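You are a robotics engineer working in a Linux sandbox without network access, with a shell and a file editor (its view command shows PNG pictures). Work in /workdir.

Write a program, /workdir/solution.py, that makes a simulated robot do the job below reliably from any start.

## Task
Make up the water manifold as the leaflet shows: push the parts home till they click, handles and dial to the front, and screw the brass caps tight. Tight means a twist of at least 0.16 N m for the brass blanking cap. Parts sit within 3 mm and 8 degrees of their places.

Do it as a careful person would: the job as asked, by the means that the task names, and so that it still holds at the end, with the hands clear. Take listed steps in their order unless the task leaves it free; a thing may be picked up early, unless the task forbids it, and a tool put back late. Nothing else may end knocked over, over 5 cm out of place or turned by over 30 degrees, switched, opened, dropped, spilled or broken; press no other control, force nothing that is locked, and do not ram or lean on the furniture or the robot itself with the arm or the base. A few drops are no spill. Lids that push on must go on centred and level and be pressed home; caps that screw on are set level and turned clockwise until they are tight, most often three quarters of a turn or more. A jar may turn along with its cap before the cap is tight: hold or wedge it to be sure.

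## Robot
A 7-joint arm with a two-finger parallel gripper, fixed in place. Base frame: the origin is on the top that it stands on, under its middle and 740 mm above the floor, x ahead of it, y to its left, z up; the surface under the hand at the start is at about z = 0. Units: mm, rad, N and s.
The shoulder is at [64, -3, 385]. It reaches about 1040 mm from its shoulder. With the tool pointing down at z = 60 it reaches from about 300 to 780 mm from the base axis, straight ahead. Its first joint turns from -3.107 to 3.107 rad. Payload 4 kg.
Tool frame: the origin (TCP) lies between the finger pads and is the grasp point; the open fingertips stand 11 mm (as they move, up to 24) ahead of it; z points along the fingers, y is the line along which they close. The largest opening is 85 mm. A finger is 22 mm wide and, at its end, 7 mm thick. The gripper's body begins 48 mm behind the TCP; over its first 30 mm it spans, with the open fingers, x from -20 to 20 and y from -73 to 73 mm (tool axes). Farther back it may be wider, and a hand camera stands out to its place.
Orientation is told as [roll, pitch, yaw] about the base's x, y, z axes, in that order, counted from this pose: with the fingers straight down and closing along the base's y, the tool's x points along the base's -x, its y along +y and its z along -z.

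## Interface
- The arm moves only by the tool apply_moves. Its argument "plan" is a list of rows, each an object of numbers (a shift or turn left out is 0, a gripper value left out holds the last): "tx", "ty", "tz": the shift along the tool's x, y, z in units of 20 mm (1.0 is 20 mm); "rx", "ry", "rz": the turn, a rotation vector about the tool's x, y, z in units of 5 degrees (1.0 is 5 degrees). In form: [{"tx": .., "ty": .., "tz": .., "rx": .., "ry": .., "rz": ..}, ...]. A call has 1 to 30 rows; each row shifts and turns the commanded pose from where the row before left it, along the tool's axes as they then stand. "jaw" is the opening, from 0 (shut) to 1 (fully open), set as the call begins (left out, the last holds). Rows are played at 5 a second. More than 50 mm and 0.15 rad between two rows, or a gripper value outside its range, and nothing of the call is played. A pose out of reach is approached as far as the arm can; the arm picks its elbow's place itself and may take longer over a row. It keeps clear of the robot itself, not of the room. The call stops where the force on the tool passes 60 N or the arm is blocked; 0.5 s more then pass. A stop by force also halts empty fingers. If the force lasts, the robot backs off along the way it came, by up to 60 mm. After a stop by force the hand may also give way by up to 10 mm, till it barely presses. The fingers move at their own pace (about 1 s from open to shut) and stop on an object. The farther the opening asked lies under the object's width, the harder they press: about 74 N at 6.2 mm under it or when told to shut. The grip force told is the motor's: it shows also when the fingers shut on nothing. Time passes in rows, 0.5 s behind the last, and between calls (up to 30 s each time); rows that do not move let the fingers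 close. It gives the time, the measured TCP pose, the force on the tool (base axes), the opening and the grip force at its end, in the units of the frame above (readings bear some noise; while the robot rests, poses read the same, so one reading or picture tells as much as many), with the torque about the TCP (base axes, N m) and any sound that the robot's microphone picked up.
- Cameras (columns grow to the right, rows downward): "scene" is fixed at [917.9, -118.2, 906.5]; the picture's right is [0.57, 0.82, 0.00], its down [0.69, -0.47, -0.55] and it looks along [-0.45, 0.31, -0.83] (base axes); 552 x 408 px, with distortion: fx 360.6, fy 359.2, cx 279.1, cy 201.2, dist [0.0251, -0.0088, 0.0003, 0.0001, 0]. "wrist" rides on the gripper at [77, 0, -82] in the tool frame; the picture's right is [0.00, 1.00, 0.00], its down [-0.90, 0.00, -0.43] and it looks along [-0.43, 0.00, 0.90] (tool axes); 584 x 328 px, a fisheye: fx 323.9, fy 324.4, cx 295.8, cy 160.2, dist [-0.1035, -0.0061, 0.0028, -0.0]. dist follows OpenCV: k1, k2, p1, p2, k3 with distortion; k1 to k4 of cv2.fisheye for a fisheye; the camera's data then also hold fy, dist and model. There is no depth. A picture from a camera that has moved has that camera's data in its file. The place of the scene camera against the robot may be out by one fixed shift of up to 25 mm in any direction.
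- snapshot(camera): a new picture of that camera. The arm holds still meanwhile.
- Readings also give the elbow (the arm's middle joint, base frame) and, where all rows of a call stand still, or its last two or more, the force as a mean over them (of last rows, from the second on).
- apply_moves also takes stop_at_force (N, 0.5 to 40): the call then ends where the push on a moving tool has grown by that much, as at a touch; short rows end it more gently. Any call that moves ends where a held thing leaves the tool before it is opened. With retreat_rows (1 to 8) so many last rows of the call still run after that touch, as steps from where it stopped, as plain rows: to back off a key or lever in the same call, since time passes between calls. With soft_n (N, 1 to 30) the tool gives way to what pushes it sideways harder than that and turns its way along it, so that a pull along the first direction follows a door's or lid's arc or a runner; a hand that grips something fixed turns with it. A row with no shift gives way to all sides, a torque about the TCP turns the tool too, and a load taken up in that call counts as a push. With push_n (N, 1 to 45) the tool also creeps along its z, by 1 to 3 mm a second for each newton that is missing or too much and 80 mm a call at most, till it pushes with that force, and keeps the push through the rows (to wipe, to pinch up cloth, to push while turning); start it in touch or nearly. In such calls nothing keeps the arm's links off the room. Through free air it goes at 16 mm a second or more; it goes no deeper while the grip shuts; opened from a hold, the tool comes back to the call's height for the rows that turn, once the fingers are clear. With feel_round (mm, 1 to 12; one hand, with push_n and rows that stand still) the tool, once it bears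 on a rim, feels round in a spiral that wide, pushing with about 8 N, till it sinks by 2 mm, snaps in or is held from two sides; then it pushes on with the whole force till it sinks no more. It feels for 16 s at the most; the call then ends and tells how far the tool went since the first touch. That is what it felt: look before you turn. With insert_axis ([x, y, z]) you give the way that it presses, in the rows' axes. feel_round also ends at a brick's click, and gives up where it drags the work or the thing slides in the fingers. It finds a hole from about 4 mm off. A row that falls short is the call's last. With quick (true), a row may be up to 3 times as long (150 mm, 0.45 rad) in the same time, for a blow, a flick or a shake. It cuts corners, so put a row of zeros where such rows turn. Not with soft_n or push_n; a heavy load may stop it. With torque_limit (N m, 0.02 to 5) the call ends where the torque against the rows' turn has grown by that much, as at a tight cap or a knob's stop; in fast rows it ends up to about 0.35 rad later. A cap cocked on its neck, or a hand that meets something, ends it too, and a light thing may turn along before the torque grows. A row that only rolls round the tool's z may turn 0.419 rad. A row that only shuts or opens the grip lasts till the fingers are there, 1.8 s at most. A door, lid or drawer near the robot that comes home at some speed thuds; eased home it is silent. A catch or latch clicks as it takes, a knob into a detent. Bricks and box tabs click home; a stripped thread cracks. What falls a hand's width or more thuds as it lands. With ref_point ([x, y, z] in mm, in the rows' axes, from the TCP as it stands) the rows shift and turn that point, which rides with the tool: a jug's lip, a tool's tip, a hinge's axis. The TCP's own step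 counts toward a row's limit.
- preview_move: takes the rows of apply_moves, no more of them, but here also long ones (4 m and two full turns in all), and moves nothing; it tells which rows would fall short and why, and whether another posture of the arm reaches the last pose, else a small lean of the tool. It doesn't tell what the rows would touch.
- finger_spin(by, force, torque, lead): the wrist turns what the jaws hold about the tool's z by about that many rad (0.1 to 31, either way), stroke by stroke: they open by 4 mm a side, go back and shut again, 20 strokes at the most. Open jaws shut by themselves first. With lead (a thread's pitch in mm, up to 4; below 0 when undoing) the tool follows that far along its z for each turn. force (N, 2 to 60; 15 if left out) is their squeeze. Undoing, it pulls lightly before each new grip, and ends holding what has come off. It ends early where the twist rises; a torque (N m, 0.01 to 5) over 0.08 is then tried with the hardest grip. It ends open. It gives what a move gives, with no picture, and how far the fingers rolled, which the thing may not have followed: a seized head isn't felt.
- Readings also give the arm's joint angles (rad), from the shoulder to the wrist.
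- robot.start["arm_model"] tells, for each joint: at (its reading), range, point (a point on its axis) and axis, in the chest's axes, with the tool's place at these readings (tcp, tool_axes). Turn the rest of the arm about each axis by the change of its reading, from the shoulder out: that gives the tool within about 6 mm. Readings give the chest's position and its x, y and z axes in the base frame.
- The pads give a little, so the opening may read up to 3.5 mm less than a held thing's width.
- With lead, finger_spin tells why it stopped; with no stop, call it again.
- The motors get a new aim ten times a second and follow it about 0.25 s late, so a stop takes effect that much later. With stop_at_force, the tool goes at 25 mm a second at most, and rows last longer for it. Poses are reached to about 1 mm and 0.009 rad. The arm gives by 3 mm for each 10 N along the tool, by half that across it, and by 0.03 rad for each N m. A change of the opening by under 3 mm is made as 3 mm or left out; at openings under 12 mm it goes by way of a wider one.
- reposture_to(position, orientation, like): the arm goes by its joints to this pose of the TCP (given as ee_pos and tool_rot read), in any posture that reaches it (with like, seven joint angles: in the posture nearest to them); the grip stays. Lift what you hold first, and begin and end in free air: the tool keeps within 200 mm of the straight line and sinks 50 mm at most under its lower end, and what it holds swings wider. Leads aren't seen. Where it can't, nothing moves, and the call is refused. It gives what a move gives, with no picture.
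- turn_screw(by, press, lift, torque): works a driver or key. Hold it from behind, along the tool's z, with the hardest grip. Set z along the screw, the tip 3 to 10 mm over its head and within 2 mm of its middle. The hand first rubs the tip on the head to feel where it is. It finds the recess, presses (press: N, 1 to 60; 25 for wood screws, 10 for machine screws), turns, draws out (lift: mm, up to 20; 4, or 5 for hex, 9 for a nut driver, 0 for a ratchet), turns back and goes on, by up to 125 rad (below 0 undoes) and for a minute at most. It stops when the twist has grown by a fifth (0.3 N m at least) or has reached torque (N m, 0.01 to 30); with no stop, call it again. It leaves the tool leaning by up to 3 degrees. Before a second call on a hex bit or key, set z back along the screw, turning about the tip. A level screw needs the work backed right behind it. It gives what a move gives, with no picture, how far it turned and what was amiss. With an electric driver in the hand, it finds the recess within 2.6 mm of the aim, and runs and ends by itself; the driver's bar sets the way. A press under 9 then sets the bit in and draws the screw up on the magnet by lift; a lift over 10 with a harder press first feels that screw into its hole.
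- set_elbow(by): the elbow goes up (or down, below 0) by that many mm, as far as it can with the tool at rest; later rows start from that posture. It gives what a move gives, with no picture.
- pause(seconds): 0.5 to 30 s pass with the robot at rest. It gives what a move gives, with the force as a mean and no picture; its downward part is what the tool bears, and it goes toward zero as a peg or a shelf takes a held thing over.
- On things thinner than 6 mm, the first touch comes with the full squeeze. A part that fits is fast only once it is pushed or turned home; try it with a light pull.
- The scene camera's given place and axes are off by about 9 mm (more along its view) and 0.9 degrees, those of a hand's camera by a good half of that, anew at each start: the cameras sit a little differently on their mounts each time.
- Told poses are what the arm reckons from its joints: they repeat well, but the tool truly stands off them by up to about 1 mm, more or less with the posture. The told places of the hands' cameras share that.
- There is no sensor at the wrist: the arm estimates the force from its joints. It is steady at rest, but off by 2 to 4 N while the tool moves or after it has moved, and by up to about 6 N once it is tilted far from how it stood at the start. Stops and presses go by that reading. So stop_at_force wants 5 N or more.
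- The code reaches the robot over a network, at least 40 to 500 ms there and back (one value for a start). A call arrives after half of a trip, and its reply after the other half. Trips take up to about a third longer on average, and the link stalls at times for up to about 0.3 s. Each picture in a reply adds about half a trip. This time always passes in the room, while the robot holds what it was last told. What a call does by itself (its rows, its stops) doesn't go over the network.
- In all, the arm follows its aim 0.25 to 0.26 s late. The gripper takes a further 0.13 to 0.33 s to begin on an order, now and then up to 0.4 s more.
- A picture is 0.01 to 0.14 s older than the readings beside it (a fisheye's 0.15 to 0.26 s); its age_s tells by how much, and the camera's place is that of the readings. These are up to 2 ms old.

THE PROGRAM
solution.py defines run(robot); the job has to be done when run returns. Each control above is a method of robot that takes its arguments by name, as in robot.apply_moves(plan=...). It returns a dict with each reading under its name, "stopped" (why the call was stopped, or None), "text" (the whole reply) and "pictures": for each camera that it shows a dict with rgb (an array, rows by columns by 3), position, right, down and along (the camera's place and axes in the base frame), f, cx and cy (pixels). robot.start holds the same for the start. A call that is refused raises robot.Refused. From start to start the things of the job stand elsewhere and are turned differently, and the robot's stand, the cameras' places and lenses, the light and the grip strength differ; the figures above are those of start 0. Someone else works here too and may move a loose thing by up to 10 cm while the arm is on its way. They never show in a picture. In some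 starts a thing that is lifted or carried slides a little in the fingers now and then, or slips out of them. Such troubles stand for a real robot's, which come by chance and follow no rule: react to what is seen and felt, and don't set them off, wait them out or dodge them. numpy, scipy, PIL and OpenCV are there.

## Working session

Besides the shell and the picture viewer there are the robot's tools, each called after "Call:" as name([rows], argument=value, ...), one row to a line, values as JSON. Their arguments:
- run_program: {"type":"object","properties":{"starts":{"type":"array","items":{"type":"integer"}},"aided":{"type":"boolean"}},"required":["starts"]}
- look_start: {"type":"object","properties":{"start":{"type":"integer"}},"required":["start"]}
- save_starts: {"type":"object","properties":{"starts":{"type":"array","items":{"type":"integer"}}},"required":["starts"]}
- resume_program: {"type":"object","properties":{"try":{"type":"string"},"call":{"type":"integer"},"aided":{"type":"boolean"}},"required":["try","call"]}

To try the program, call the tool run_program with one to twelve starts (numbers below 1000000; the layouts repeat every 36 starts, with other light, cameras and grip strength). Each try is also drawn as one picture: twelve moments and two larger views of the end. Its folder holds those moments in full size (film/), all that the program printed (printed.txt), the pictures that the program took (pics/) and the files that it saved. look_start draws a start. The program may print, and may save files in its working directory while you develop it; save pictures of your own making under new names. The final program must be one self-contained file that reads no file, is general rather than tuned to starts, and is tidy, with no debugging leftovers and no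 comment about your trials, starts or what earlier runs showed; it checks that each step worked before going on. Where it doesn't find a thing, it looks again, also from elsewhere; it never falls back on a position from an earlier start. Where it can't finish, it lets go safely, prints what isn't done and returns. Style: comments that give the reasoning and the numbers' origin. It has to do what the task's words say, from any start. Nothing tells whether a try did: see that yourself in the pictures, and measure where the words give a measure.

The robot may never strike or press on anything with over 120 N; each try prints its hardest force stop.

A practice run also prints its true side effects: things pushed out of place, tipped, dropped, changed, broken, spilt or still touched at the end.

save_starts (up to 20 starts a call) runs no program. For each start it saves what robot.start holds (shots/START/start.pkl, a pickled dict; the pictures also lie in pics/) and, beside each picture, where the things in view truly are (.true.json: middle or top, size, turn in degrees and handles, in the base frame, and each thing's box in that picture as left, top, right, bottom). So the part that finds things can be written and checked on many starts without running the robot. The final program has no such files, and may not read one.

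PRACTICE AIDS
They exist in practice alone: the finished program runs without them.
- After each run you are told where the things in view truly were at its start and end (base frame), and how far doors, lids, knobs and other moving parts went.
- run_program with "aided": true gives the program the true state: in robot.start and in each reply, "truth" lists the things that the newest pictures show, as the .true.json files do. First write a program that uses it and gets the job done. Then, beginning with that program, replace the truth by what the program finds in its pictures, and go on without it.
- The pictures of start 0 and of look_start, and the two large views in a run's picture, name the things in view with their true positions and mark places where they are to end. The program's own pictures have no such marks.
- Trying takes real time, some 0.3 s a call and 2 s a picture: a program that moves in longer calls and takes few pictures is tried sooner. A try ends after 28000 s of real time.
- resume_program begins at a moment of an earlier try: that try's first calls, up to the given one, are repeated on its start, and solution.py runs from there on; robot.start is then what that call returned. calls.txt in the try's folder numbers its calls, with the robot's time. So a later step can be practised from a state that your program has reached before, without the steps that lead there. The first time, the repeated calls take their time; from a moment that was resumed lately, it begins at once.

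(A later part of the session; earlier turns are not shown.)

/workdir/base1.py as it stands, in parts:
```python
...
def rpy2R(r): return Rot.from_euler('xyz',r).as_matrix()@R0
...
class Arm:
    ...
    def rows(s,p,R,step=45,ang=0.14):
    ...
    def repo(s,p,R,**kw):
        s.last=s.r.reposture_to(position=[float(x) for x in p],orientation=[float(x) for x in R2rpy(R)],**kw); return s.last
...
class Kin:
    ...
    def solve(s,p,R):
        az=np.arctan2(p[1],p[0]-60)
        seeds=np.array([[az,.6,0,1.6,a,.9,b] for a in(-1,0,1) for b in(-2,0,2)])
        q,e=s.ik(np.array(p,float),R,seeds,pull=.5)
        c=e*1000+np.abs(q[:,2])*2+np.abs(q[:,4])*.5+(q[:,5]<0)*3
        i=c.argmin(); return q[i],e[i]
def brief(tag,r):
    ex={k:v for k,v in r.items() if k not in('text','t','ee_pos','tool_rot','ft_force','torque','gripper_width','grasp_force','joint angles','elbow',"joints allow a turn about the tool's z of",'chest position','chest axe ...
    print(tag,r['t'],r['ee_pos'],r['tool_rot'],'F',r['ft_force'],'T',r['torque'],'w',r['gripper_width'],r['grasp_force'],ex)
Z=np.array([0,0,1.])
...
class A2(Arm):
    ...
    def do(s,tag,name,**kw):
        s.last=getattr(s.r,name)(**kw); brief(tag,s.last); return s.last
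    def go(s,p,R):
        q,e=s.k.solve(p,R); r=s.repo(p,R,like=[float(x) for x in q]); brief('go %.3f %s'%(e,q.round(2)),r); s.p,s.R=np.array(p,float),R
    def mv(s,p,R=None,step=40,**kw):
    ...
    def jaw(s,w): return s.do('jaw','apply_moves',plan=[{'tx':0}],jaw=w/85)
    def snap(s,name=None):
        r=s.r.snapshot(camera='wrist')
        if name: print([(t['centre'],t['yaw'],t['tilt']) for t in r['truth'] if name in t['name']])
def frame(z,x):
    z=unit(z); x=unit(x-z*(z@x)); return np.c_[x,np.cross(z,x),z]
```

View /workdir/v/a.png

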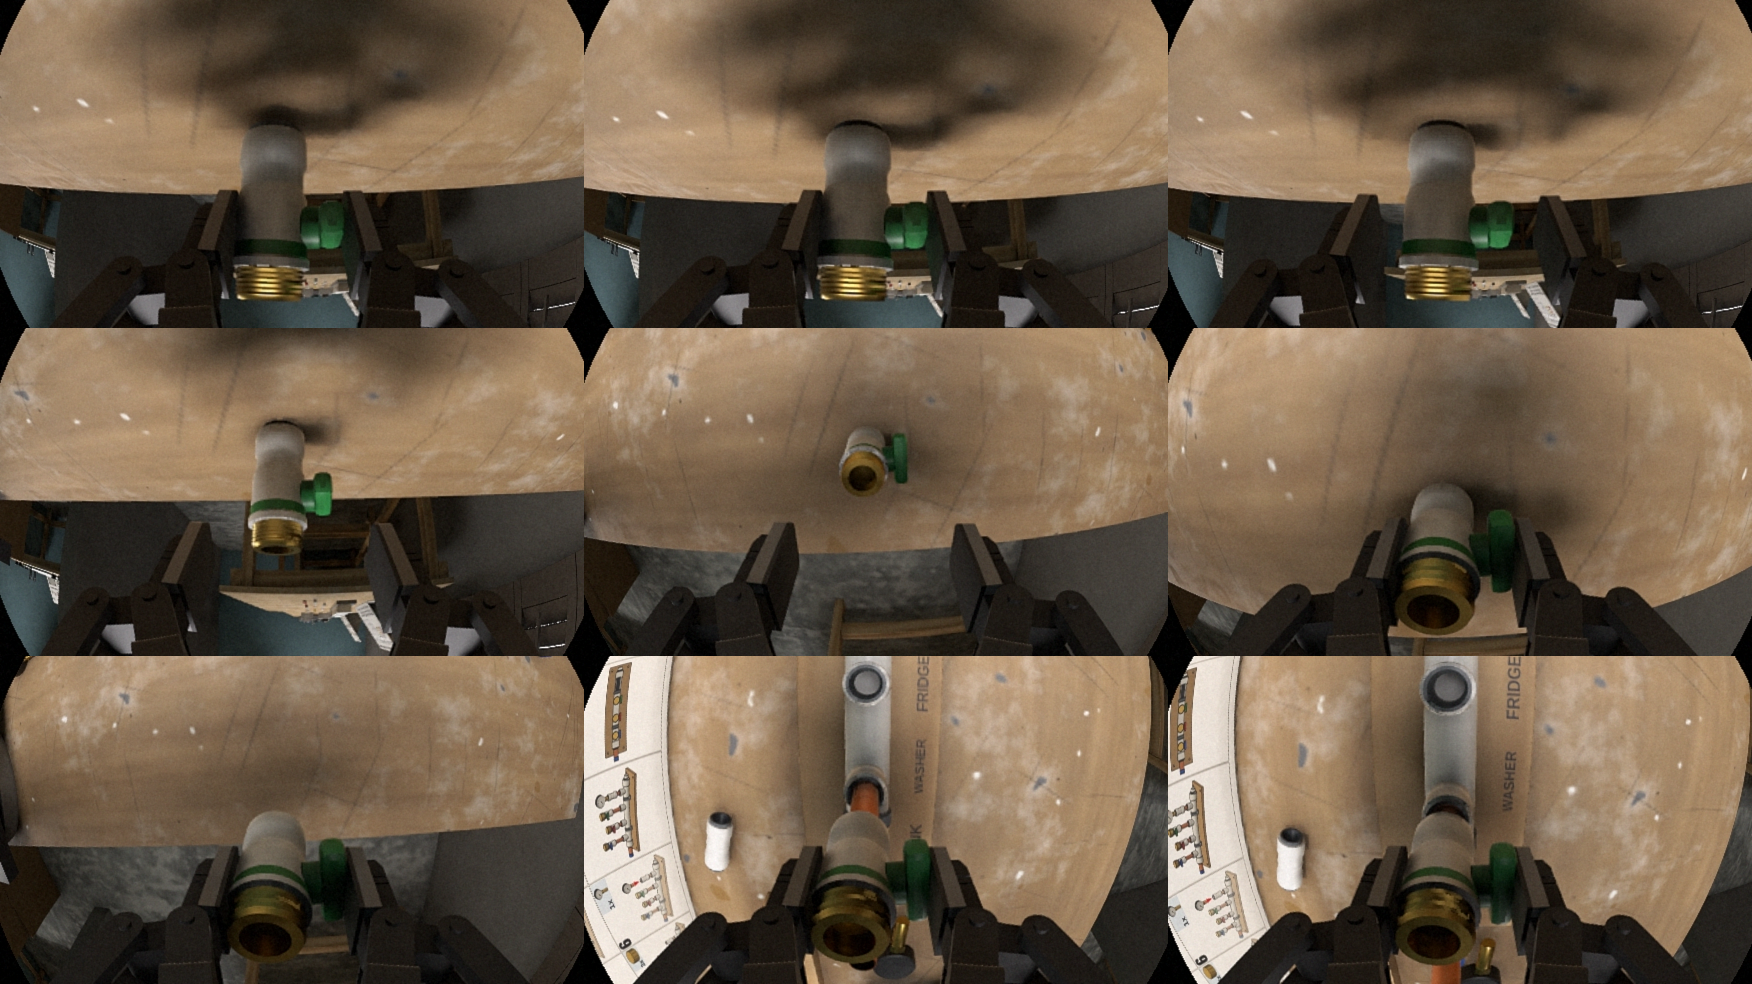

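```bash
cd /workdir && sed -i "s/print(tag,r\['t'\],r\['ee_pos'\],r\['tool_rot'\],'F',r\['ft_force'\],'T',r\['torque'\],'w',r\['gripper_width'\],r\['grasp_force'\],ex)/print(tag,r['ee_pos'],r['tool_rot'][2],'F',r['ft_force'],'Tz',r['torque'][2],'w',r['gripper_width'],ex or '')/" base1.py; cat base1.py > solution.py; cat >> solution.py <<'E'
def run(robot):
    a=A2(robot)
    a.p=np.array([386.7,206.7,123]); a.R=rpy2R([0,0,np.pi])
    a.mv([386.7,206.7,139]); a.jaw(60); a.mv([386.7,213.2,200]); a.jaw(0)
    a.mv([386.7,213.2,176],step=3,stop_at_force=6)
    for i in range(14):
        r=a.mv(a.p-Z*2)
        if r.get('heard') or r['ft_force'][2]>50: break
    a.snap('green')
    a.mv([386.7,213.2,240])
    R=rpy2R([0,0,np.pi/2])
    a.go([621,214,150],R); a.jaw(50); a.mv([621,214,27]); a.jaw(0); a.snap('cap'); a.mv([621,214,240])
    a.go([386.7,213.2,240],rpy2R([0,0,np.pi*0.8])); a.mv([386.7,213.2,190]); a.mv([386.7,213.2,170],step=2,stop_at_force=6); a.snap('cap')
    for i in range(12):
        r=a.do('turn','apply_moves',plan=[{'rz':3}]*2,push_n=8,torque_limit=0.3)
        if r['stopped']: break
    a.snap('a')
    print(r['text'])
E
```

```text
(no output)
```

Call:
resume_program(try="runs/009_start0", call=93, aided=true)

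```text
start 0: the program ran to its end; ended at 194 s after 41 calls; force stops 0; side effects: wm cap0 is still touched; picture: runs/010_start0/film.png
truly, at the start (base frame, mm): long copper pipe middle [80.0, 298.0, 54.0], turned 0.0 degrees; short copper pipe middle [224.0, 298.0, 39.0], turned 0.0 degrees; long copper pipe middle [128.0, 298.0, 54.0], turned 0.0 degrees; short copper pipe middle [176.0, 298.0, 39.0], turned 0.0 degrees; blue service valve middle [865.0, 140.0, 14.0], turned 128.0 degrees; red service valve middle [595.0, 397.0, 14.0], turned 78.0 degrees; green service valve middle [640.0, 94.0, 14.0], turned 176.0 degrees; brass blanking cap middle [621.0, 214.0, 9.0], turned 72.0 degrees; brass blanking cap middle [715.0, 202.0, 9.0], turned -107.0 degrees; brass blanking cap middle [736.0, 292.0, 9.0], turned -119.0 degrees; straight coupler middle [315.0, 359.0, 13.0], turned 130.0 degrees; test gauge middle [179.0, 182.0, 12.0], turned -95.0 degrees; manifold leaflet middle [322.0, 519.0, 133.0], turned -7.0 degrees
truly, at the end (base frame, mm): long copper pipe middle [80.0, 298.0, 54.0], turned 0.0 degrees; long copper pipe middle [321.0, 213.0, 97.0], turned 0.0 degrees; short copper pipe middle [176.0, 298.0, 39.0], turned 0.0 degrees; blue service valve middle [865.0, 140.0, 14.0], turned 128.0 degrees; red service valve middle [595.0, 397.0, 14.0], turned 78.0 degrees; green service valve middle [381.0, 209.0, 123.0], turned -59.0 degrees; brass blanking cap middle [387.0, 212.0, 160.0], turned -53.0 degrees; brass blanking cap middle [715.0, 202.0, 9.0], turned -107.0 degrees; brass blanking cap middle [736.0, 292.0, 9.0], turned -119.0 degrees; straight coupler middle [315.0, 359.0, 13.0], turned 130.0 degrees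; test gauge middle [179.0, 182.0, 12.0], turned -95.0 degrees; manifold leaflet middle [322.0, 519.0, 133.0], turned -7.0 degrees
.05 w 30.7 
turn [387.3, 213.1, 175.6] 1.466 F [-1.4, 1.1, 6.7] Tz 0.0 w 30.7 
turn [387.5, 213.1, 175.5] 0.939 F [-0.9, 1.0, 7.9] Tz 0.09 w 30.7 
turn [387.5, 213.0, 175.4] 0.416 F [0.1, -1.8, 9.2] Tz 0.18 w 30.7 
turn [387.2, 212.7, 175.3] -0.101 F [-1.2, -0.6, 8.4] Tz -0.08 w 30.7 
turn [387.4, 213.0, 175.3] -0.627 F [-1.6, -1.3, 6.5] Tz 0.06 w 30.7 
turn [387.5, 212.0, 175.4] -0.662 F [2.5, -1.5, 4.6] Tz 0.09 w 30.7 {'out of reach, approached as far as the arm can': 'row 1 (row 1: joint 6, 7 at its end (1 is at the shoulder); short by 0.0 mm and 0.227 rad)'}
turn [387.6, 212.0, 175.4] -0.662 F [2.5, -1.7, 4.4] Tz 0.11 w 30.7 {'out of reach, approached as far as the arm can': 'row 1 (row 1: joint 6, 7 at its end (1 is at the shoulder); short by 0.0 mm and 0.262 rad)'}
turn [387.6, 212.0, 175.4] -0.662 F [2.5, -1.6, 4.5] Tz 0.1 w 30.7 {'out of reach, approached as far as the arm can': 'row 1 (row 1: joint 6, 7 at its end (1 is at the shoulder); short by 0.0 mm and 0.262 rad)'}
turn [387.5, 212.0, 175.4] -0.662 F [2.5, -1.6, 4.5] Tz 0.11 w 30.7 {'out of reach, approached as far as the arm can': 'row 1 (row 1: joint 6, 7 at its end (1 is at the shoulder); short by 0.0 mm and 0.262 rad)'}
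turn [387.5, 212.0, 175.4] -0.662 F [2.5, -1.6, 4.5] Tz 0.11 w 30.7 {'out of reach, approached as far as the arm can': 'row 1 (row 1: joint 6, 7 at its end (1 is at the shoulder); short by 0.0 mm and 0.262 rad)'}
turn [387.5, 212.0, 175.4] -0.662 F [2.4, -1.7, 4.4] Tz 0.1 w 30.7 {'out of reach, approached as far as the arm can': 'row 1 (row 1: joint 6, 7 at its end (1 is at the shoulder); short by 0.0 mm and 0.262 rad)'}
[([865.0, 140.0, 14.0], 128.0, 90), ([595.0, 397.0, 14.0], 78.0, 90), ([381.0, 209.0, 123.0], -59.0, 1), ([387.0, 212.0, 160.0], -53.0, 1), ([715.0, 202.0, 9.0], -107.0, 0), ([736.0, 292.0, 9.0], -119.0, 0), ([315.0, 359.0, 13.0], 130.0, 90), ([179.0, 182.0, 12.0], -95.0, 90), ([322.0, 519.0, 133.0], -7.0, 0)]
t: 193.7
ee_pos: [387.5, 212.0, 175.4]
tool_rot: [0.005, -0.01, -0.662]
ft_force: [2.4, -1.7, 4.4]
torque: [-0.11, -0.17, 0.1]
gripper_width: 30.7
grasp_force: 73.9
joint angles: [1.326, 1.653, 2.073, 2.051, -1.408, 2.044, -3.061]
elbow: [176.1, 403.0, 344.1]
out of reach, approached as far as the arm can: row 1 (row 1: joint 6, 7 at its end (1 is at the shoulder); short by 0.0 mm and 0.262 rad)
joints allow a turn about the tool's z of: [0.0, -6.283]
chest position: [-0.0, -0.0, 384.6]
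chest axes: [[1.0, 0.0, 0.0], [0.0, 1.0, 0.0], [0.0, 0.0, 1.0]]
```

```bash
cd /workdir && head -38 runs/010_start0/printed.txt | cut -c1-190
```

```text
mv [386.7 206.7 139. ] [387.9, 206.3, 140.3] 3.141 F [0.8, 0.1, 4.0] Tz 0.07 w 40.6 
jaw [386.1, 206.1, 139.2] -3.141 F [-1.1, 0.0, 0.1] Tz -0.01 w 60.2 
mv [386.7 213.2 200. ] [386.5, 212.9, 200.8] -3.141 F [-0.6, -0.1, 0.3] Tz 0.05 w 60.2 
jaw [386.7, 212.8, 200.3] 3.142 F [-0.4, 0.0, 0.5] Tz 0.05 w 0.0 
mv [386.7 213.2 176. ] [386.4, 213.1, 181.0] 3.142 F [-0.6, -0.8, 1.2] Tz 0.0 w 0.0 {'stopped': "stopped in row 8: the force on the tool changed by as much as was asked; the commanded pose n
mv [386.4 213.1 179. ] [386.6, 213.2, 180.9] 3.142 F [-0.9, -0.5, 5.8] Tz -0.04 w 0.0 
mv [386.4 213.1 177. ] [386.8, 213.4, 180.9] 3.142 F [-2.1, -1.5, 10.7] Tz 0.02 w 0.0 
mv [386.4 213.1 175. ] [386.8, 213.4, 180.9] 3.142 F [-3.1, -2.3, 15.4] Tz -0.02 w 0.0 
mv [386.4 213.1 173. ] [386.9, 213.5, 180.9] 3.142 F [-4.0, -2.9, 19.9] Tz -0.03 w 0.0 
mv [386.4 213.1 171. ] [386.9, 213.6, 180.9] 3.142 F [-4.9, -3.5, 24.4] Tz -0.03 w 0.0 
mv [386.4 213.1 169. ] [387.1, 213.2, 181.0] 3.141 F [-5.1, -3.4, 28.5] Tz -0.04 w 0.0 
mv [386.4 213.1 167. ] [387.2, 213.5, 181.0] 3.141 F [-6.6, -4.2, 33.3] Tz -0.03 w 0.0 
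mv [386.4 213.1 165. ] [387.2, 213.4, 181.0] 3.14 F [-6.8, -4.4, 37.4] Tz -0.01 w 0.0 
mv [386.4 213.1 163. ] [387.3, 213.3, 181.0] 3.141 F [-7.6, -5.0, 41.8] Tz 0.01 w 0.0 
mv [386.4 213.1 161. ] [387.4, 213.3, 181.0] 3.141 F [-8.6, -5.5, 46.2] Tz 0.0 w 0.0 
mv [386.4 213.1 159. ] [387.5, 213.4, 181.0] 3.141 F [-9.4, -6.1, 50.7] Tz -0.03 w 0.0 
[([387.0, 207.0, 123.0], 2.0, 0)]
mv [386.7 213.2 240. ] [387.2, 212.9, 240.4] 3.141 F [-0.7, -0.1, 1.9] Tz -0.04 w 0.0 
go 0.000 [ 0.36  0.94 -0.    1.22  0.    0.98 -1.93] [620.9, 213.3, 150.2] 1.573 F [0.0, -0.3, 1.1] Tz -0.04 w 0.0 
jaw [621.2, 214.3, 149.9] 1.574 F [-0.7, -0.5, 1.3] Tz 0.01 w 49.9 
mv [621. 214.  27.] [622.0, 213.9, 27.4] 1.574 F [0.0, 0.3, 4.2] Tz 0.12 w 49.9 
jaw [619.9, 215.2, 28.0] 1.568 F [-1.9, 0.7, 5.6] Tz 0.08 w 30.7 
[([620.0, 214.0, 9.0], 75.0, 0), ([715.0, 202.0, 9.0], -107.0, 0), ([736.0, 292.0, 9.0], -119.0, 0)]
mv [621. 214. 240.] [620.4, 214.0, 239.9] 1.567 F [-1.9, 0.5, 0.6] Tz 0.0 w 30.7 
go 0.000 [ 0.57  0.41  0.    1.94 -0.    0.79 -1.2 ] [386.7, 213.3, 240.2] 2.515 F [-0.8, 1.1, 0.7] Tz -0.01 w 30.7 
mv [386.7 213.2 190. ] [386.4, 213.1, 189.7] 2.515 F [-1.0, -0.2, 1.0] Tz 0.06 w 30.7 
mv [386.7 213.2 170. ] [387.0, 213.0, 175.9] 2.513 F [-1.3, -1.2, 2.0] Tz 0.1 w 30.7 {'stopped': "stopped in row 10: the force on the tool changed by as much as was asked; the commanded pose
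[([388.0, 213.0, 161.0], 129.0, 0), ([715.0, 202.0, 9.0], -107.0, 0), ([736.0, 292.0, 9.0], -119.0, 0)]
turn [387.5, 213.3, 175.8] 1.991 F [-2.3, 0.8, 8.1] Tz -0.05 w 30.7 
turn [387.3, 213.1, 175.6] 1.466 F [-1.4, 1.1, 6.7] Tz 0.0 w 30.7 
turn [387.5, 213.1, 175.5] 0.939 F [-0.9, 1.0, 7.9] Tz 0.09 w 30.7 
turn [387.5, 213.0, 175.4] 0.416 F [0.1, -1.8, 9.2] Tz 0.18 w 30.7 
turn [387.2, 212.7, 175.3] -0.101 F [-1.2, -0.6, 8.4] Tz -0.08 w 30.7 
turn [387.4, 213.0, 175.3] -0.627 F [-1.6, -1.3, 6.5] Tz 0.06 w 30.7 
turn [387.5, 212.0, 175.4] -0.662 F [2.5, -1.5, 4.6] Tz 0.09 w 30.7 {'out of reach, approached as far as the arm can': 'row 1 (row 1: joint 6, 7 at its end (1 is at the shoulder); short by 0
turn [387.6, 212.0, 175.4] -0.662 F [2.5, -1.7, 4.4] Tz 0.11 w 30.7 {'out of reach, approached as far as the arm can': 'row 1 (row 1: joint 6, 7 at its end (1 is at the shoulder); short by 0
turn [387.6, 212.0, 175.4] -0.662 F [2.5, -1.6, 4.5] Tz 0.1 w 30.7 {'out of reach, approached as far as the arm can': 'row 1 (row 1: joint 6, 7 at its end (1 is at the shoulder); short by 0.
turn [387.5, 212.0, 175.4] -0.662 F [2.5, -1.6, 4.5] Tz 0.11 w 30.7 {'out of reach, approached as far as the arm can': 'row 1 (row 1: joint 6, 7 at its end (1 is at the shoulder); short by 0
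```

```bash
cd /workdir && cat >> base1.py <<'E'
def qmv(a,p,R=None,**kw):
    import io,contextlib
    with contextlib.redirect_stdout(io.StringIO()): return a.mv(p,R,**kw)
class Q:
    def __enter__(s):
        import io,sys; s.o=sys.stdout; sys.stdout=io.StringIO()
    def __exit__(s,*e):
        import sys; sys.stdout=s.o
def press(a,lim=52,step=1.5):
    L=[]
    for i in range(30):
        r=qmv(a,a.p-Z*step); L.append('%.1f/%.0f%s'%(r['ee_pos'][2],r['ft_force'][2],'*' if r.get('heard') else ''))
        if r.get('heard') or r['ft_force'][2]>lim: break
    print('press',' '.join(L)); qmv(a,a.p+Z*r['ft_force'][2]*0.4); return r.get('heard')
def standup(a,c,yaw,place):
    ax=np.array([np.cos(np.radians(yaw+90)),np.sin(np.radians(yaw+90)),0]); b=np.cross(Z,ax)
    foot=np.array([*c,14.])-b*6.5-ax*34
    t=np.radians(50)
    z=-Z*np.cos(t)-ax*np.sin(t); R=frame(z,Z)
    g=foot+ax*40.5+b*6.5; g[2]=2+22.5*np.cos(t)+11*np.sin(t); g=g+ax*(g[2]-14)*np.tan(t)*0.7
    a.go(g-z*40+Z*220,R); a.jaw(60); a.mv(g-z*40); a.mv(g,step=15); a.jaw(0)
    a.mv(g+Z*240)
    Rv=np.c_[b,np.cross(ax,b),ax]; Rin=R.T@Rv; pin=R.T@(foot-g)
    b=np.array([1.,0,0])
    Rn=np.c_[b,np.cross(Z,b),Z]@Rin.T
    pl=np.array([*place,0.])-Rn@pin
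    a.go(pl+Z*220,Rn); a.mv(pl+Z*8); a.mv(pl-Z*3,step=2,stop_at_force=6); a.jaw(60); a.mv(a.p-Rn[:,2]*50); a.mv(a.p+Z*100)
    R=frame(-Z,np.cross(Z,b)); c=np.array([*place,0.])+b*6.5
    a.go(c+Z*150,R); a.mv(c+Z*52); a.jaw(0); a.mv(c+Z*240)
    hs=np.sign(R[:,1]@b); return frame(-Z,np.cross([0,-hs,0],-Z))
E
cat base1.py > solution.py; cat >> solution.py <<'E'
def run(robot):
    a=A2(robot)
    R=rpy2R([0,0,0])
    for (x,top),px,L in (((128,102),320.7,96),((224,72),386.7,66),((80,102),452.6,96),((176,72),518.6,66)):
        with Q():
            a.go([x,298,240],R); a.jaw(35); a.mv([x,298,top]); a.jaw(0); a.mv([x,298,270]); a.mv([px,213.2,270]); a.mv([px,213.2,72+L+5])
            a.mv([px,213.2,52+L],step=8,stop_at_force=10)
        if not press(a,30):
            with Q(): a.jaw(35); a.mv([px,213.2,49+L+40],R); a.jaw(0); a.mv([px,213.2,49+L+27])
            press(a)
        with Q(): a.jaw(35); a.mv([px,213.2,260],R)
    for c,yaw,px,top,nm in (((595,397),78,386.7,115,'red'),((640,94),176,452.6,145,'green')):
        with Q():
            Rn=standup(a,c,yaw,(540,20))
            a.go([px,213.2-6.5,240],Rn); a.mv([px,213.2-6.5,top+52+4]); a.mv([px,213.2-6.5,top+52-18],step=5,stop_at_force=10)
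        a.snap(nm); press(a); a.snap(nm)
        with Q(): a.jaw(60); a.mv([px,213.2,260])
E
```

```text
(no output)
```

Call:
run_program(starts=[0], aided=true)

```text
start 0: the program crashed; ended at 103 s after 89 calls; force stops 0; side effects: none; picture: runs/011_start0/film.png
truly, at the start (base frame, mm): long copper pipe middle [80.0, 298.0, 54.0], turned 0.0 degrees; short copper pipe middle [224.0, 298.0, 39.0], turned 0.0 degrees; long copper pipe middle [128.0, 298.0, 54.0], turned 0.0 degrees; short copper pipe middle [176.0, 298.0, 39.0], turned 0.0 degrees; blue service valve middle [865.0, 140.0, 14.0], turned 128.0 degrees; red service valve middle [595.0, 397.0, 14.0], turned 78.0 degrees; green service valve middle [640.0, 94.0, 14.0], turned 176.0 degrees; brass blanking cap middle [621.0, 214.0, 9.0], turned 72.0 degrees; brass blanking cap middle [715.0, 202.0, 9.0], turned -107.0 degrees; brass blanking cap middle [736.0, 292.0, 9.0], turned -119.0 degrees; straight coupler middle [315.0, 359.0, 13.0], turned 130.0 degrees; test gauge middle [179.0, 182.0, 12.0], turned -95.0 degrees; manifold leaflet middle [322.0, 519.0, 133.0], turned -7.0 degrees
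truly, at the end (base frame, mm): long copper pipe middle [80.0, 298.0, 54.0], turned 0.0 degrees; short copper pipe middle [312.0, 315.0, 8.0], turned -172.0 degrees; long copper pipe middle [321.0, 213.0, 97.0], turned 0.0 degrees; short copper pipe middle [176.0, 298.0, 39.0], turned 0.0 degrees; blue service valve middle [865.0, 140.0, 14.0], turned 128.0 degrees; red service valve middle [595.0, 397.0, 14.0], turned 78.0 degrees; green service valve middle [640.0, 94.0, 14.0], turned 176.0 degrees; brass blanking cap middle [621.0, 214.0, 9.0], turned 72.0 degrees; brass blanking cap middle [715.0, 202.0, 9.0], turned -107.0 degrees; brass blanking cap middle [736.0, 292.0, 9.0], turned -119.0 degrees; straight coupler middle [316.0, 362.0, 13.0], turned 70.0 degrees; test gauge middle [179.0, 182.0, 12.0], turned -95.0 degrees; manifold leaflet middle [322.0, 519.0, 133.0], turned -7.0 degrees
press 147.3/1 146.4/2 146.3/7 146.3/9 146.2/14 146.2/17 146.1/22 146.1/24 145.1/27*
press 117.9/2 116.5/2 114.1/2 113.1/2 111.9/2 109.9/2 108.8/2 107.5/2 106.2/1 104.1/1 103.0/1 100.8/1 99.6/2 98.9/4 98.9/9 98.9/11 98.8/16 98.8/18 98.8/23 98.8/25 98.8/30 98.8/32
press 141.2/1 139.7/1 137.7/1 136.8/1 134.6/1 133.5/1 132.3/1 130.6/1 129.3/1 127.2/1 126.4/1 124.5/1 123.3/1 121.9/2 119.7/2 118.6/3 117.6/3 115.2/2 114.3/2 113.1/1 110.6/2 109.6/2 108.5/2 106.4/3 105.4/3 104.2/3 101.6/2 100.6/2 99.7/1 98.9/5
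Traceback (most recent call last):
  File "solution.py", line 128, in run
    a.go([x,298,240],R); a.jaw(35); a.mv([x,298,top]); a.jaw(0); a.mv([x,298,270]); a.mv([px,213.2,270]); a.mv([px,213.2,72+L+5])
    ~~~~^^^^^^^^^^^^^^^
  File "solution.py", line 76, in go
    q,e=s.k.solve(p,R); r=s.repo(p,R,like=[float(x) for x in q]); brief('go %.3f %s'%(e,q.round(2)),r); s.p,s.R=np.array(p,float),R
                          ~~~~~~^^^^^^^^^^^^^^^^^^^^^^^^^^^^^^^^
  File "solution.py", line 29, in repo
    s.last=s.r.reposture_to(position=[float(x) for x in p],orientation=[float(x) for x in R2rpy(R)],**kw); return s.last
           ~~~~~~~~~~~~~~~~^^^^^^^^^^^^^^^^^^^^^^^^^^^^^^^^^^^^^^^^^^^^^^^^^^^^^^^^^^^^^^^^^^^^^^^^^^^^^^
Refused: it found no way there; nothing moved
```

View /workdir/runs/011_start0/film.png

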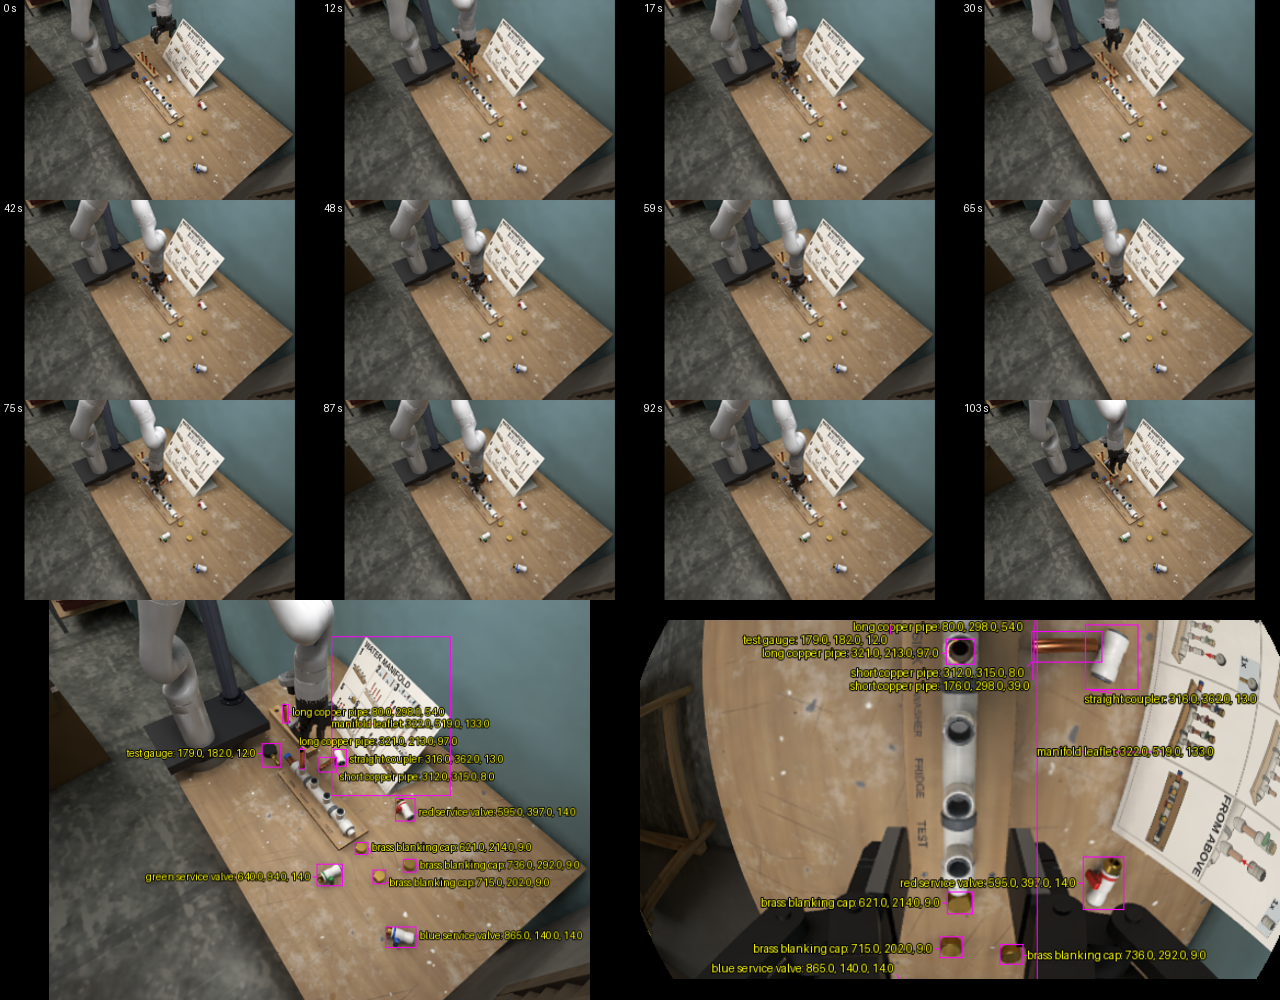

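```bash
cd /workdir && sed -n 18,34p runs/011_start0/calls.txt
```

```text
18 24.7 s apply_moves
19 26.1 s apply_moves
20 27.5 s apply_moves
21 29.8 s reposture_to
22 30.7 s apply_moves
23 32.4 s apply_moves
24 34.4 s apply_moves
25 36.8 s apply_moves
26 38.4 s apply_moves
27 40.6 s apply_moves
28 42.4 s apply_moves
29 43.3 s apply_moves
30 44.3 s apply_moves
31 45.2 s apply_moves
32 46.1 s apply_moves
33 47.1 s apply_moves
34 48.0 s apply_moves
```

```bash
cd /workdir && tail -2 runs/011_start0/calls.txt; cat base1.py > solution.py; cat >> solution.py <<'E'
def run(robot):
    a=A2(robot); print(robot.start['text'])
    R=rpy2R([0,0,0])
    for p,yaw,like in (([80,298,240],0,1),([80,298,240],0,0),([80,298,200],0,1),([80,298,240],1,1),([100,298,240],0,1),([80,298,240],0,1)):
        try:
            R=rpy2R([0,0,yaw]); q,e=a.k.solve(p,R); print(p,yaw,like,q.round(2),e)
            pv=robot.preview_move(plan=a.rows(np.array(p,float),R)); print('  PV',{k:v for k,v in pv.items() if k not in('text','truth')})
            r=a.repo(p,R,**({'like':[float(x) for x in q]} if like else {})); print('  ok',r['joint angles'],r['t'])
            a.go([386,213,260],rpy2R([0,0,0]))
        except robot.Refused as e: print('  refused',e)
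    a.go([80,298,200],rpy2R([0,0,1]))
    r=a.mv([80,298,240],rpy2R([0,0,0])); print(r['text'])
E
```

```text
87 100.8 s apply_moves
88 102.5 s apply_moves
```

Call:
resume_program(try="runs/011_start0", call=88, aided=true)

```text
start 0: the program crashed; ended at 115 s after 14 calls; force stops 0; side effects: none; picture: runs/012_start0/film.png
truly, at the start (base frame, mm): long copper pipe middle [80.0, 298.0, 54.0], turned 0.0 degrees; short copper pipe middle [224.0, 298.0, 39.0], turned 0.0 degrees; long copper pipe middle [128.0, 298.0, 54.0], turned 0.0 degrees; short copper pipe middle [176.0, 298.0, 39.0], turned 0.0 degrees; blue service valve middle [865.0, 140.0, 14.0], turned 128.0 degrees; red service valve middle [595.0, 397.0, 14.0], turned 78.0 degrees; green service valve middle [640.0, 94.0, 14.0], turned 176.0 degrees; brass blanking cap middle [621.0, 214.0, 9.0], turned 72.0 degrees; brass blanking cap middle [715.0, 202.0, 9.0], turned -107.0 degrees; brass blanking cap middle [736.0, 292.0, 9.0], turned -119.0 degrees; straight coupler middle [315.0, 359.0, 13.0], turned 130.0 degrees; test gauge middle [179.0, 182.0, 12.0], turned -95.0 degrees; manifold leaflet middle [322.0, 519.0, 133.0], turned -7.0 degrees
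truly, at the end (base frame, mm): long copper pipe middle [80.0, 298.0, 54.0], turned 0.0 degrees; short copper pipe middle [312.0, 315.0, 8.0], turned -172.0 degrees; long copper pipe middle [321.0, 213.0, 97.0], turned 0.0 degrees; short copper pipe middle [176.0, 298.0, 39.0], turned 0.0 degrees; blue service valve middle [865.0, 140.0, 14.0], turned 128.0 degrees; red service valve middle [595.0, 397.0, 14.0], turned 78.0 degrees; green service valve middle [640.0, 94.0, 14.0], turned 176.0 degrees; brass blanking cap middle [621.0, 214.0, 9.0], turned 72.0 degrees; brass blanking cap middle [715.0, 202.0, 9.0], turned -107.0 degrees; brass blanking cap middle [736.0, 292.0, 9.0], turned -119.0 degrees; straight coupler middle [316.0, 362.0, 13.0], turned 70.0 degrees; test gauge middle [179.0, 182.0, 12.0], turned -95.0 degrees; manifold leaflet middle [322.0, 519.0, 133.0], turned -7.0 degrees

chest axes: [[1.0, 0.0, 0.0], [0.0, 1.0, 0.0], [0.0, 0.0, 1.0]]
[80, 298, 240] 0 1 [ 1.5   0.24  0.    2.22 -0.    0.68  1.64] 2.0068676603310995e-16
  PV {'stopped': None, 'every row is in reach': '', 'pictures': {}}
  refused it found no way there; nothing moved
[80, 298, 240] 0 0 [ 1.5   0.24  0.    2.22 -0.    0.68  1.64] 2.0068676603310995e-16
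  PV {'stopped': None, 'every row is in reach': '', 'pictures': {}}
  ok [0.99, 0.307, -0.628, 2.201, 0.278, 0.71, 1.332] 107.9
go 0.000 [ 0.58  0.37  0.    1.92 -0.    0.85  2.57] [386.1, 213.3, 259.8] 0.0 F [-1.1, 2.0, 1.9] Tz 0.1 w 34.9 
[80, 298, 200] 0 1 [ 1.5   0.34  0.    2.27 -0.    0.53  1.64] 1.299100089486175e-15
  PV {'stopped': None, 'every row is in reach': '', 'pictures': {}}
  refused it found no way there; nothing moved
[80, 298, 240] 1 1 [ 1.5   0.24  0.    2.22 -0.    0.68  2.64] 5.094677627914543e-16
  PV {'stopped': None, 'every row is in reach': '', 'pictures': {}}
  refused it found no way there; nothing moved
[100, 298, 240] 0 1 [ 1.43  0.24  0.    2.21 -0.    0.69  1.71] 2.72505772036725e-16
  PV {'stopped': None, 'every row is in reach': '', 'pictures': {}}
  refused it found no way there; nothing moved
[80, 298, 240] 0 1 [ 1.5   0.24  0.    2.22 -0.    0.68  1.64] 2.0068676603310995e-16
  PV {'stopped': None, 'every row is in reach': '', 'pictures': {}}
  refused it found no way there; nothing moved
Traceback (most recent call last):
  File "solution.py", line 133, in run
    a.go([80,298,200],rpy2R([0,0,1]))
    ~~~~^^^^^^^^^^^^^^^^^^^^^^^^^^^^^
  File "solution.py", line 76, in go
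    q,e=s.k.solve(p,R); r=s.repo(p,R,like=[float(x) for x in q]); brief('go %.3f %s'%(e,q.round(2)),r); s.p,s.R=np.array(p,float),R
                          ~~~~~~^^^^^^^^^^^^^^^^^^^^^^^^^^^^^^^^
  File "solution.py", line 29, in repo
    s.last=s.r.reposture_to(position=[float(x) for x in p],orientation=[float(x) for x in R2rpy(R)],**kw); return s.last
           ~~~~~~~~~~~~~~~~^^^^^^^^^^^^^^^^^^^^^^^^^^^^^^^^^^^^^^^^^^^^^^^^^^^^^^^^^^^^^^^^^^^^^^^^^^^^^^
Refused: it found no way there; nothing moved
```

```bash
cd /workdir
python3 - <<'E'
s=open('/workdir/base1.py').read()
s=s.replace("""        q,e=s.k.solve(p,R); r=s.repo(p,R,like=[float(x) for x in q]); brief""","""        q,e=s.k.solve(p,R)
        try: r=s.repo(p,R,like=[float(x) for x in q])
        except s.r.Refused: r=s.repo(p,R)
        brief""")
s=s.replace("""    print(tag,r['ee_pos']""","""    if r['stopped'] and 'as much as was asked' not in r['stopped']: import sys; print('STOP',r['t'],r['stopped'],r.get('heard'),r['gripper_width'],file=sys.__stdout__)
    print(tag,r['ee_pos']""")
open('/workdir/base1.py','w').write(s)
E
cat base1.py > solution.py; cat >> solution.py <<'E'
def run(robot):
    a=A2(robot)
    R=rpy2R([0,0,0])
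    for (x,top),px,L in (((128,102),320.7,96),((224,72),386.7,66),((80,102),452.6,96),((176,72),518.6,66)):
        with Q():
            a.go([x,298,200],R); a.jaw(35); a.mv([x,298,top]); a.jaw(0); a.mv([x,298,215]); a.mv([px,260,215]); a.mv([px,213.2,215]); a.mv([px,213.2,72+L+5])
            a.mv([px,213.2,52+L],step=8,stop_at_force=10)
        if not press(a,30):
            with Q(): a.jaw(35); a.mv([px,213.2,49+L+40],R); a.jaw(0); a.mv([px,213.2,49+L+27])
            press(a)
        with Q(): a.jaw(35); a.mv([px,213.2,220],R)
    for c,yaw,px,top,nm in (((595,397),78,386.7,115,'red'),((640,94),176,452.6,145,'green')):
        with Q():
            Rn=standup(a,c,yaw,(540,20))
            a.go([px,213.2-6.5,240],Rn); a.mv([px,213.2-6.5,top+52+4]); a.mv([px,213.2-6.5,top+52-18],step=5,stop_at_force=10)
        a.snap(nm); press(a); a.snap(nm)
        with Q(): a.jaw(60); a.mv([px,213.2,260])
E
```

```text
(no output)
```

Call:
run_program(starts=[36], aided=true)

```text
start 36: the program ran to its end; ended at 325 s after 187 calls; force stops 0; side effects: none; picture: runs/013_start36/film.png
truly, at the start (base frame, mm): long copper pipe middle [80.0, 298.0, 54.0], turned 0.0 degrees; short copper pipe middle [224.0, 298.0, 39.0], turned 0.0 degrees; long copper pipe middle [128.0, 298.0, 54.0], turned 0.0 degrees; short copper pipe middle [176.0, 298.0, 39.0], turned 0.0 degrees; blue service valve middle [865.0, 140.0, 14.0], turned 128.0 degrees; red service valve middle [595.0, 397.0, 14.0], turned 78.0 degrees; green service valve middle [640.0, 94.0, 14.0], turned 176.0 degrees; brass blanking cap middle [621.0, 214.0, 9.0], turned 72.0 degrees; brass blanking cap middle [715.0, 202.0, 9.0], turned -107.0 degrees; brass blanking cap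 middle [736.0, 292.0, 9.0], turned -119.0 degrees; straight coupler middle [315.0, 359.0, 13.0], turned 130.0 degrees; test gauge middle [179.0, 182.0, 12.0], turned -95.0 degrees; manifold leaflet middle [322.0, 519.0, 133.0], turned -7.0 degrees
truly, at the end (base frame, mm): long copper pipe middle [453.0, 213.0, 97.0], turned 0.0 degrees; long copper pipe middle [321.0, 213.0, 97.0], turned 0.0 degrees; short copper pipe middle [519.0, 213.0, 82.0], turned 0.0 degrees; blue service valve middle [865.0, 140.0, 14.0], turned 128.0 degrees; red service valve middle [388.0, 206.0, 123.0], turned 5.0 degrees; green service valve middle [454.0, 206.0, 153.0], turned 6.0 degrees; brass blanking cap middle [621.0, 214.0, 9.0], turned 72.0 degrees; brass blanking cap middle [715.0, 202.0, 9.0], turned -107.0 degrees; brass blanking cap middle [736.0, 292.0, 9.0], turned -119.0 degrees; straight coupler middle [315.0, 359.0, 13.0], turned 130.0 degrees; test gauge middle [179.0, 182.0, 12.0], turned -95.0 degrees; manifold leaflet middle [319.0, 545.0, 133.0], turned -1.0 degrees
press 146.7/0 145.9/1 145.8/5 145.8/8 145.7/13 145.7/15 145.6/21 145.6/22 145.5/27 144.6/28*
press 116.8/1 116.3/3 116.3/6 116.3/11 116.3/13 116.2/19 116.1/21 115.2/24*
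press 147.0/2 146.8/6 146.8/9 146.7/11 146.7/15 146.6/17 146.6/21 146.4/23 145.6/25*
press 117.4/1 116.2/4 116.2/6 116.1/10 116.1/11 116.1/15 116.1/17 116.1/21 116.0/23 116.0/27 116.0/28 116.0/30
press 141.1/1 141.1/4 141.0/6 141.0/10 141.0/12 141.0/13 141.0/17 140.8/19 140.8/22 140.8/24 140.7/28 140.7/30 140.7/34 140.6/35 140.6/39 140.6/41 140.5/45 140.5/47 140.5/50 139.5/52*
[([388.0, 207.0, 131.0], 6.0, 0)]
press 148.1/1 146.9/1 144.9/1 144.1/2 142.3/2 142.2/6 142.2/8 142.1/12 142.1/14 142.0/17 141.9/21 141.1/22*
[([388.0, 206.0, 123.0], 5.0, 0)]
[([453.0, 207.0, 162.0], 7.0, 0)]
press 177.3/1 176.6/1 173.9/1 173.0/1 171.9/2 171.8/5 171.8/7 171.7/11 171.7/13 171.6/17 171.6/19 171.5/24 171.5/26 170.3/27*
[([454.0, 206.0, 153.0], 6.0, 0)]
```

```bash
cd /workdir && tail -1 runs/013_start36/calls.txt; cat base1.py > solution.py; cat >> solution.py <<'E'
def run(robot):
    a=A2(robot)
    R=rpy2R([0,0,np.pi/2])
    with Q():
        a.go([621,214,200],rpy2R([0,0,0])); a.jaw(50); a.mv([621,214,28.5]); a.jaw(0); a.mv([621,214,240])
        a.mv([386.7,213.2,240],rpy2R([0,0,-2.0])); a.mv([386.7,213.2,240],rpy2R([0,0,-2.9]))
    print(a.last['joint angles'])
    a.go([386.7,213.2,240],rpy2R([0,0,0.2])); print(a.last['joint angles'])
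    a.mv([386.7,213.2,190]); a.mv([386.7,213.2,170],step=2,stop_at_force=6); a.snap('cap')
    def tr(r): return [(t['name'][:3],t['centre'][2],t['yaw']) for t in r['truth'] if t['centre'][2]>100 and t['centre'][0]<400 and t['centre'][1]<300]
    for i in range(16):
        r=a.do('turn','apply_moves',plan=[{'rz':2}]*2,push_n=8,torque_limit=0.5)
        print('   ',r['joint angles'][6],tr(robot.snapshot(camera='wrist')))
        if r['stopped'] or r['joint angles'][6]<-2.7: break
E
```

```text
186 324.4 s apply_moves
```

Call:
resume_program(try="runs/013_start36", call=187, aided=true)

```text
refused: call: 1 to 186 in that try
```

Call:
resume_program(try="runs/013_start36", call=186, aided=true)

```text
start 36: the program ran to its end; ended at 397 s after 43 calls; force stops 0; side effects: wm cap0 is still touched; picture: runs/014_start36/film.png
truly, at the start (base frame, mm): long copper pipe middle [80.0, 298.0, 54.0], turned 0.0 degrees; short copper pipe middle [224.0, 298.0, 39.0], turned 0.0 degrees; long copper pipe middle [128.0, 298.0, 54.0], turned 0.0 degrees; short copper pipe middle [176.0, 298.0, 39.0], turned 0.0 degrees; blue service valve middle [865.0, 140.0, 14.0], turned 128.0 degrees; red service valve middle [595.0, 397.0, 14.0], turned 78.0 degrees; green service valve middle [640.0, 94.0, 14.0], turned 176.0 degrees; brass blanking cap middle [621.0, 214.0, 9.0], turned 72.0 degrees; brass blanking cap middle [715.0, 202.0, 9.0], turned -107.0 degrees; brass blanking cap middle [736.0, 292.0, 9.0], turned -119.0 degrees; straight coupler middle [315.0, 359.0, 13.0], turned 130.0 degrees; test gauge middle [179.0, 182.0, 12.0], turned -95.0 degrees; manifold leaflet middle [322.0, 519.0, 133.0], turned -7.0 degrees
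truly, at the end (base frame, mm): long copper pipe middle [453.0, 213.0, 97.0], turned 0.0 degrees; long copper pipe middle [321.0, 213.0, 97.0], turned 0.0 degrees; short copper pipe middle [519.0, 213.0, 82.0], turned 1.0 degrees; blue service valve middle [865.0, 140.0, 14.0], turned 128.0 degrees; red service valve middle [384.0, 207.0, 123.0], turned -26.0 degrees; green service valve middle [454.0, 206.0, 153.0], turned 7.0 degrees; brass blanking cap middle [387.0, 214.0, 159.0], turned 124.0 degrees; brass blanking cap middle [715.0, 202.0, 9.0], turned -107.0 degrees; brass blanking cap middle [736.0, 292.0, 9.0], turned -119.0 degrees; straight coupler middle [315.0, 359.0, 13.0], turned 130.0 degrees; test gauge middle [179.0, 182.0, 12.0], turned -95.0 degrees; manifold leaflet middle [318.0, 545.0, 133.0], turned -1.0 degrees
170. ] [387.1, 212.8, 179.9] 0.199 F [0.6, 0.4, 2.1] Tz 0.12 w 31.2 {'stopped': "stopped in row 8: the force on the tool changed by as much as was asked; the commanded pose now lies on the row's line, as far along as the tool got", 'stopped in row 8': "the force on the tool changed by as much as was asked; the commanded pose now lies on the row's line, as far along as the tool got"}
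[([387.0, 213.0, 161.0], 83.0, 0), ([715.0, 202.0, 9.0], -107.0, 0), ([736.0, 292.0, 9.0], -119.0, 0)]
turn [387.2, 212.9, 179.8] -0.145 F [-1.9, 0.0, 7.6] Tz 0.2 w 31.2 
    2.44 [('red', 123.0, 5.0), ('bra', 161.0, 64.0)]
turn [387.2, 213.0, 179.7] -0.494 F [-0.3, -2.0, 8.3] Tz 0.18 w 31.2 
    2.164 [('red', 123.0, 5.0), ('bra', 160.0, 44.0)]
turn [387.3, 213.0, 179.6] -0.841 F [-1.5, 0.5, 7.4] Tz 0.2 w 31.2 
    1.892 [('red', 123.0, 5.0), ('bra', 160.0, 24.0)]
turn [387.3, 213.5, 179.3] -1.192 F [-0.9, 1.1, 6.2] Tz 0.18 w 31.2 {'heard': 'pop'}
    1.614 [('red', 123.0, 1.0), ('bra', 160.0, 4.0)]
turn [387.6, 213.5, 179.2] -1.543 F [-0.4, 0.4, 6.7] Tz 0.21 w 31.2 
    1.337 [('red', 123.0, 0.0), ('bra', 160.0, -16.0)]
turn [387.5, 213.4, 179.1] -1.89 F [0.8, -0.7, 9.6] Tz 0.09 w 31.2 
    1.061 [('red', 123.0, -3.0), ('bra', 160.0, -36.0)]
turn [387.7, 213.3, 179.0] -2.243 F [-1.4, 0.0, 7.4] Tz 0.1 w 31.2 
    0.782 [('red', 123.0, -5.0), ('bra', 160.0, -56.0)]
turn [387.7, 213.3, 178.9] -2.587 F [-1.3, 1.7, 8.4] Tz 0.19 w 31.2 
    0.506 [('red', 123.0, -6.0), ('bra', 160.0, -76.0)]
turn [387.4, 213.3, 178.8] -2.941 F [1.3, -1.2, 8.8] Tz 0.19 w 31.2 
    0.216 [('red', 123.0, -9.0), ('bra', 160.0, -96.0)]
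turn [387.8, 213.0, 178.6] 2.995 F [-1.2, -0.1, 9.1] Tz 0.18 w 31.2 
    -0.065 [('red', 123.0, -10.0), ('bra', 160.0, -116.0)]
turn [387.5, 212.9, 178.5] 2.648 F [-0.8, 0.8, 6.5] Tz 0.16 w 31.2 
    -0.351 [('red', 123.0, -14.0), ('bra', 160.0, -136.0)]
turn [387.6, 212.7, 178.4] 2.299 F [0.6, 0.2, 7.7] Tz 0.19 w 31.2 
    -0.641 [('red', 123.0, -16.0), ('bra', 159.0, -156.0)]
turn [387.5, 212.8, 178.3] 1.948 F [-1.5, -0.7, 7.2] Tz 0.23 w 31.2 
    -0.937 [('red', 123.0, -20.0), ('bra', 159.0, -176.0)]
turn [387.3, 212.9, 178.2] 1.595 F [-1.0, -1.2, 6.7] Tz 0.09 w 31.2 
    -1.239 [('red', 123.0, -24.0), ('bra', 159.0, 164.0)]
turn [387.3, 213.0, 178.1] 1.25 F [-1.4, -1.2, 8.4] Tz 0.1 w 31.2 
    -1.539 [('red', 123.0, -25.0), ('bra', 159.0, 144.0)]
turn [387.7, 213.0, 178.2] 0.9 F [-0.9, 0.6, 8.4] Tz 0.1 w 31.2 
    -1.848 [('red', 123.0, -26.0), ('bra', 159.0, 124.0)]
```

```bash
cd /workdir && sed -n 187,200p runs/014_start36/calls.txt; head -4 runs/014_start36/printed.txt | cut -c1-200; cat base1.py > solution.py; cat >> solution.py <<'E'
def run(robot):
    a=A2(robot)
    def tr(r): return [(t['name'][:3],t['centre'][2],t['yaw'],t['tilt']) for t in r['truth'] if t['centre'][2]>100 and t['centre'][0]<400 and t['centre'][1]<300]
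    for i in range(4):
        r=a.do('spin','finger_spin',by=2.5,torque=0.2,lead=2.0,force=15)
        print('   ',r['t'],r['joint angles'][6],tr(robot.snapshot(camera='wrist')))
        if r['stopped']: break
E
```

```text
187 334.2 s reposture_to
188 335.8 s apply_moves
189 337.7 s apply_moves
190 339.6 s apply_moves
191 342.5 s apply_moves
192 346.5 s apply_moves
193 349.7 s apply_moves
194 358.4 s reposture_to
195 359.7 s apply_moves
196 362.3 s apply_moves
197 362.7 s snapshot
198 364.4 s apply_moves
199 364.8 s snapshot
200 366.5 s apply_moves
[1.138, 0.485, 0.782, 1.969, -0.447, 0.864, 0.124]
go 0.000 [0.57 0.41 0.   1.94 0.   0.79 2.77] [386.8, 213.3, 239.9] 0.199 F [1.0, 0.8, -0.7] Tz 0.09 w 31.2 
[0.524, 0.41, -0.066, 1.944, 0.035, 0.785, 2.73]
mv [386.7 213.2 190. ] [386.7, 213.4, 190.1] 0.199 F [1.3, -0.7, 0.3] Tz 0.08 w 31.2 
```

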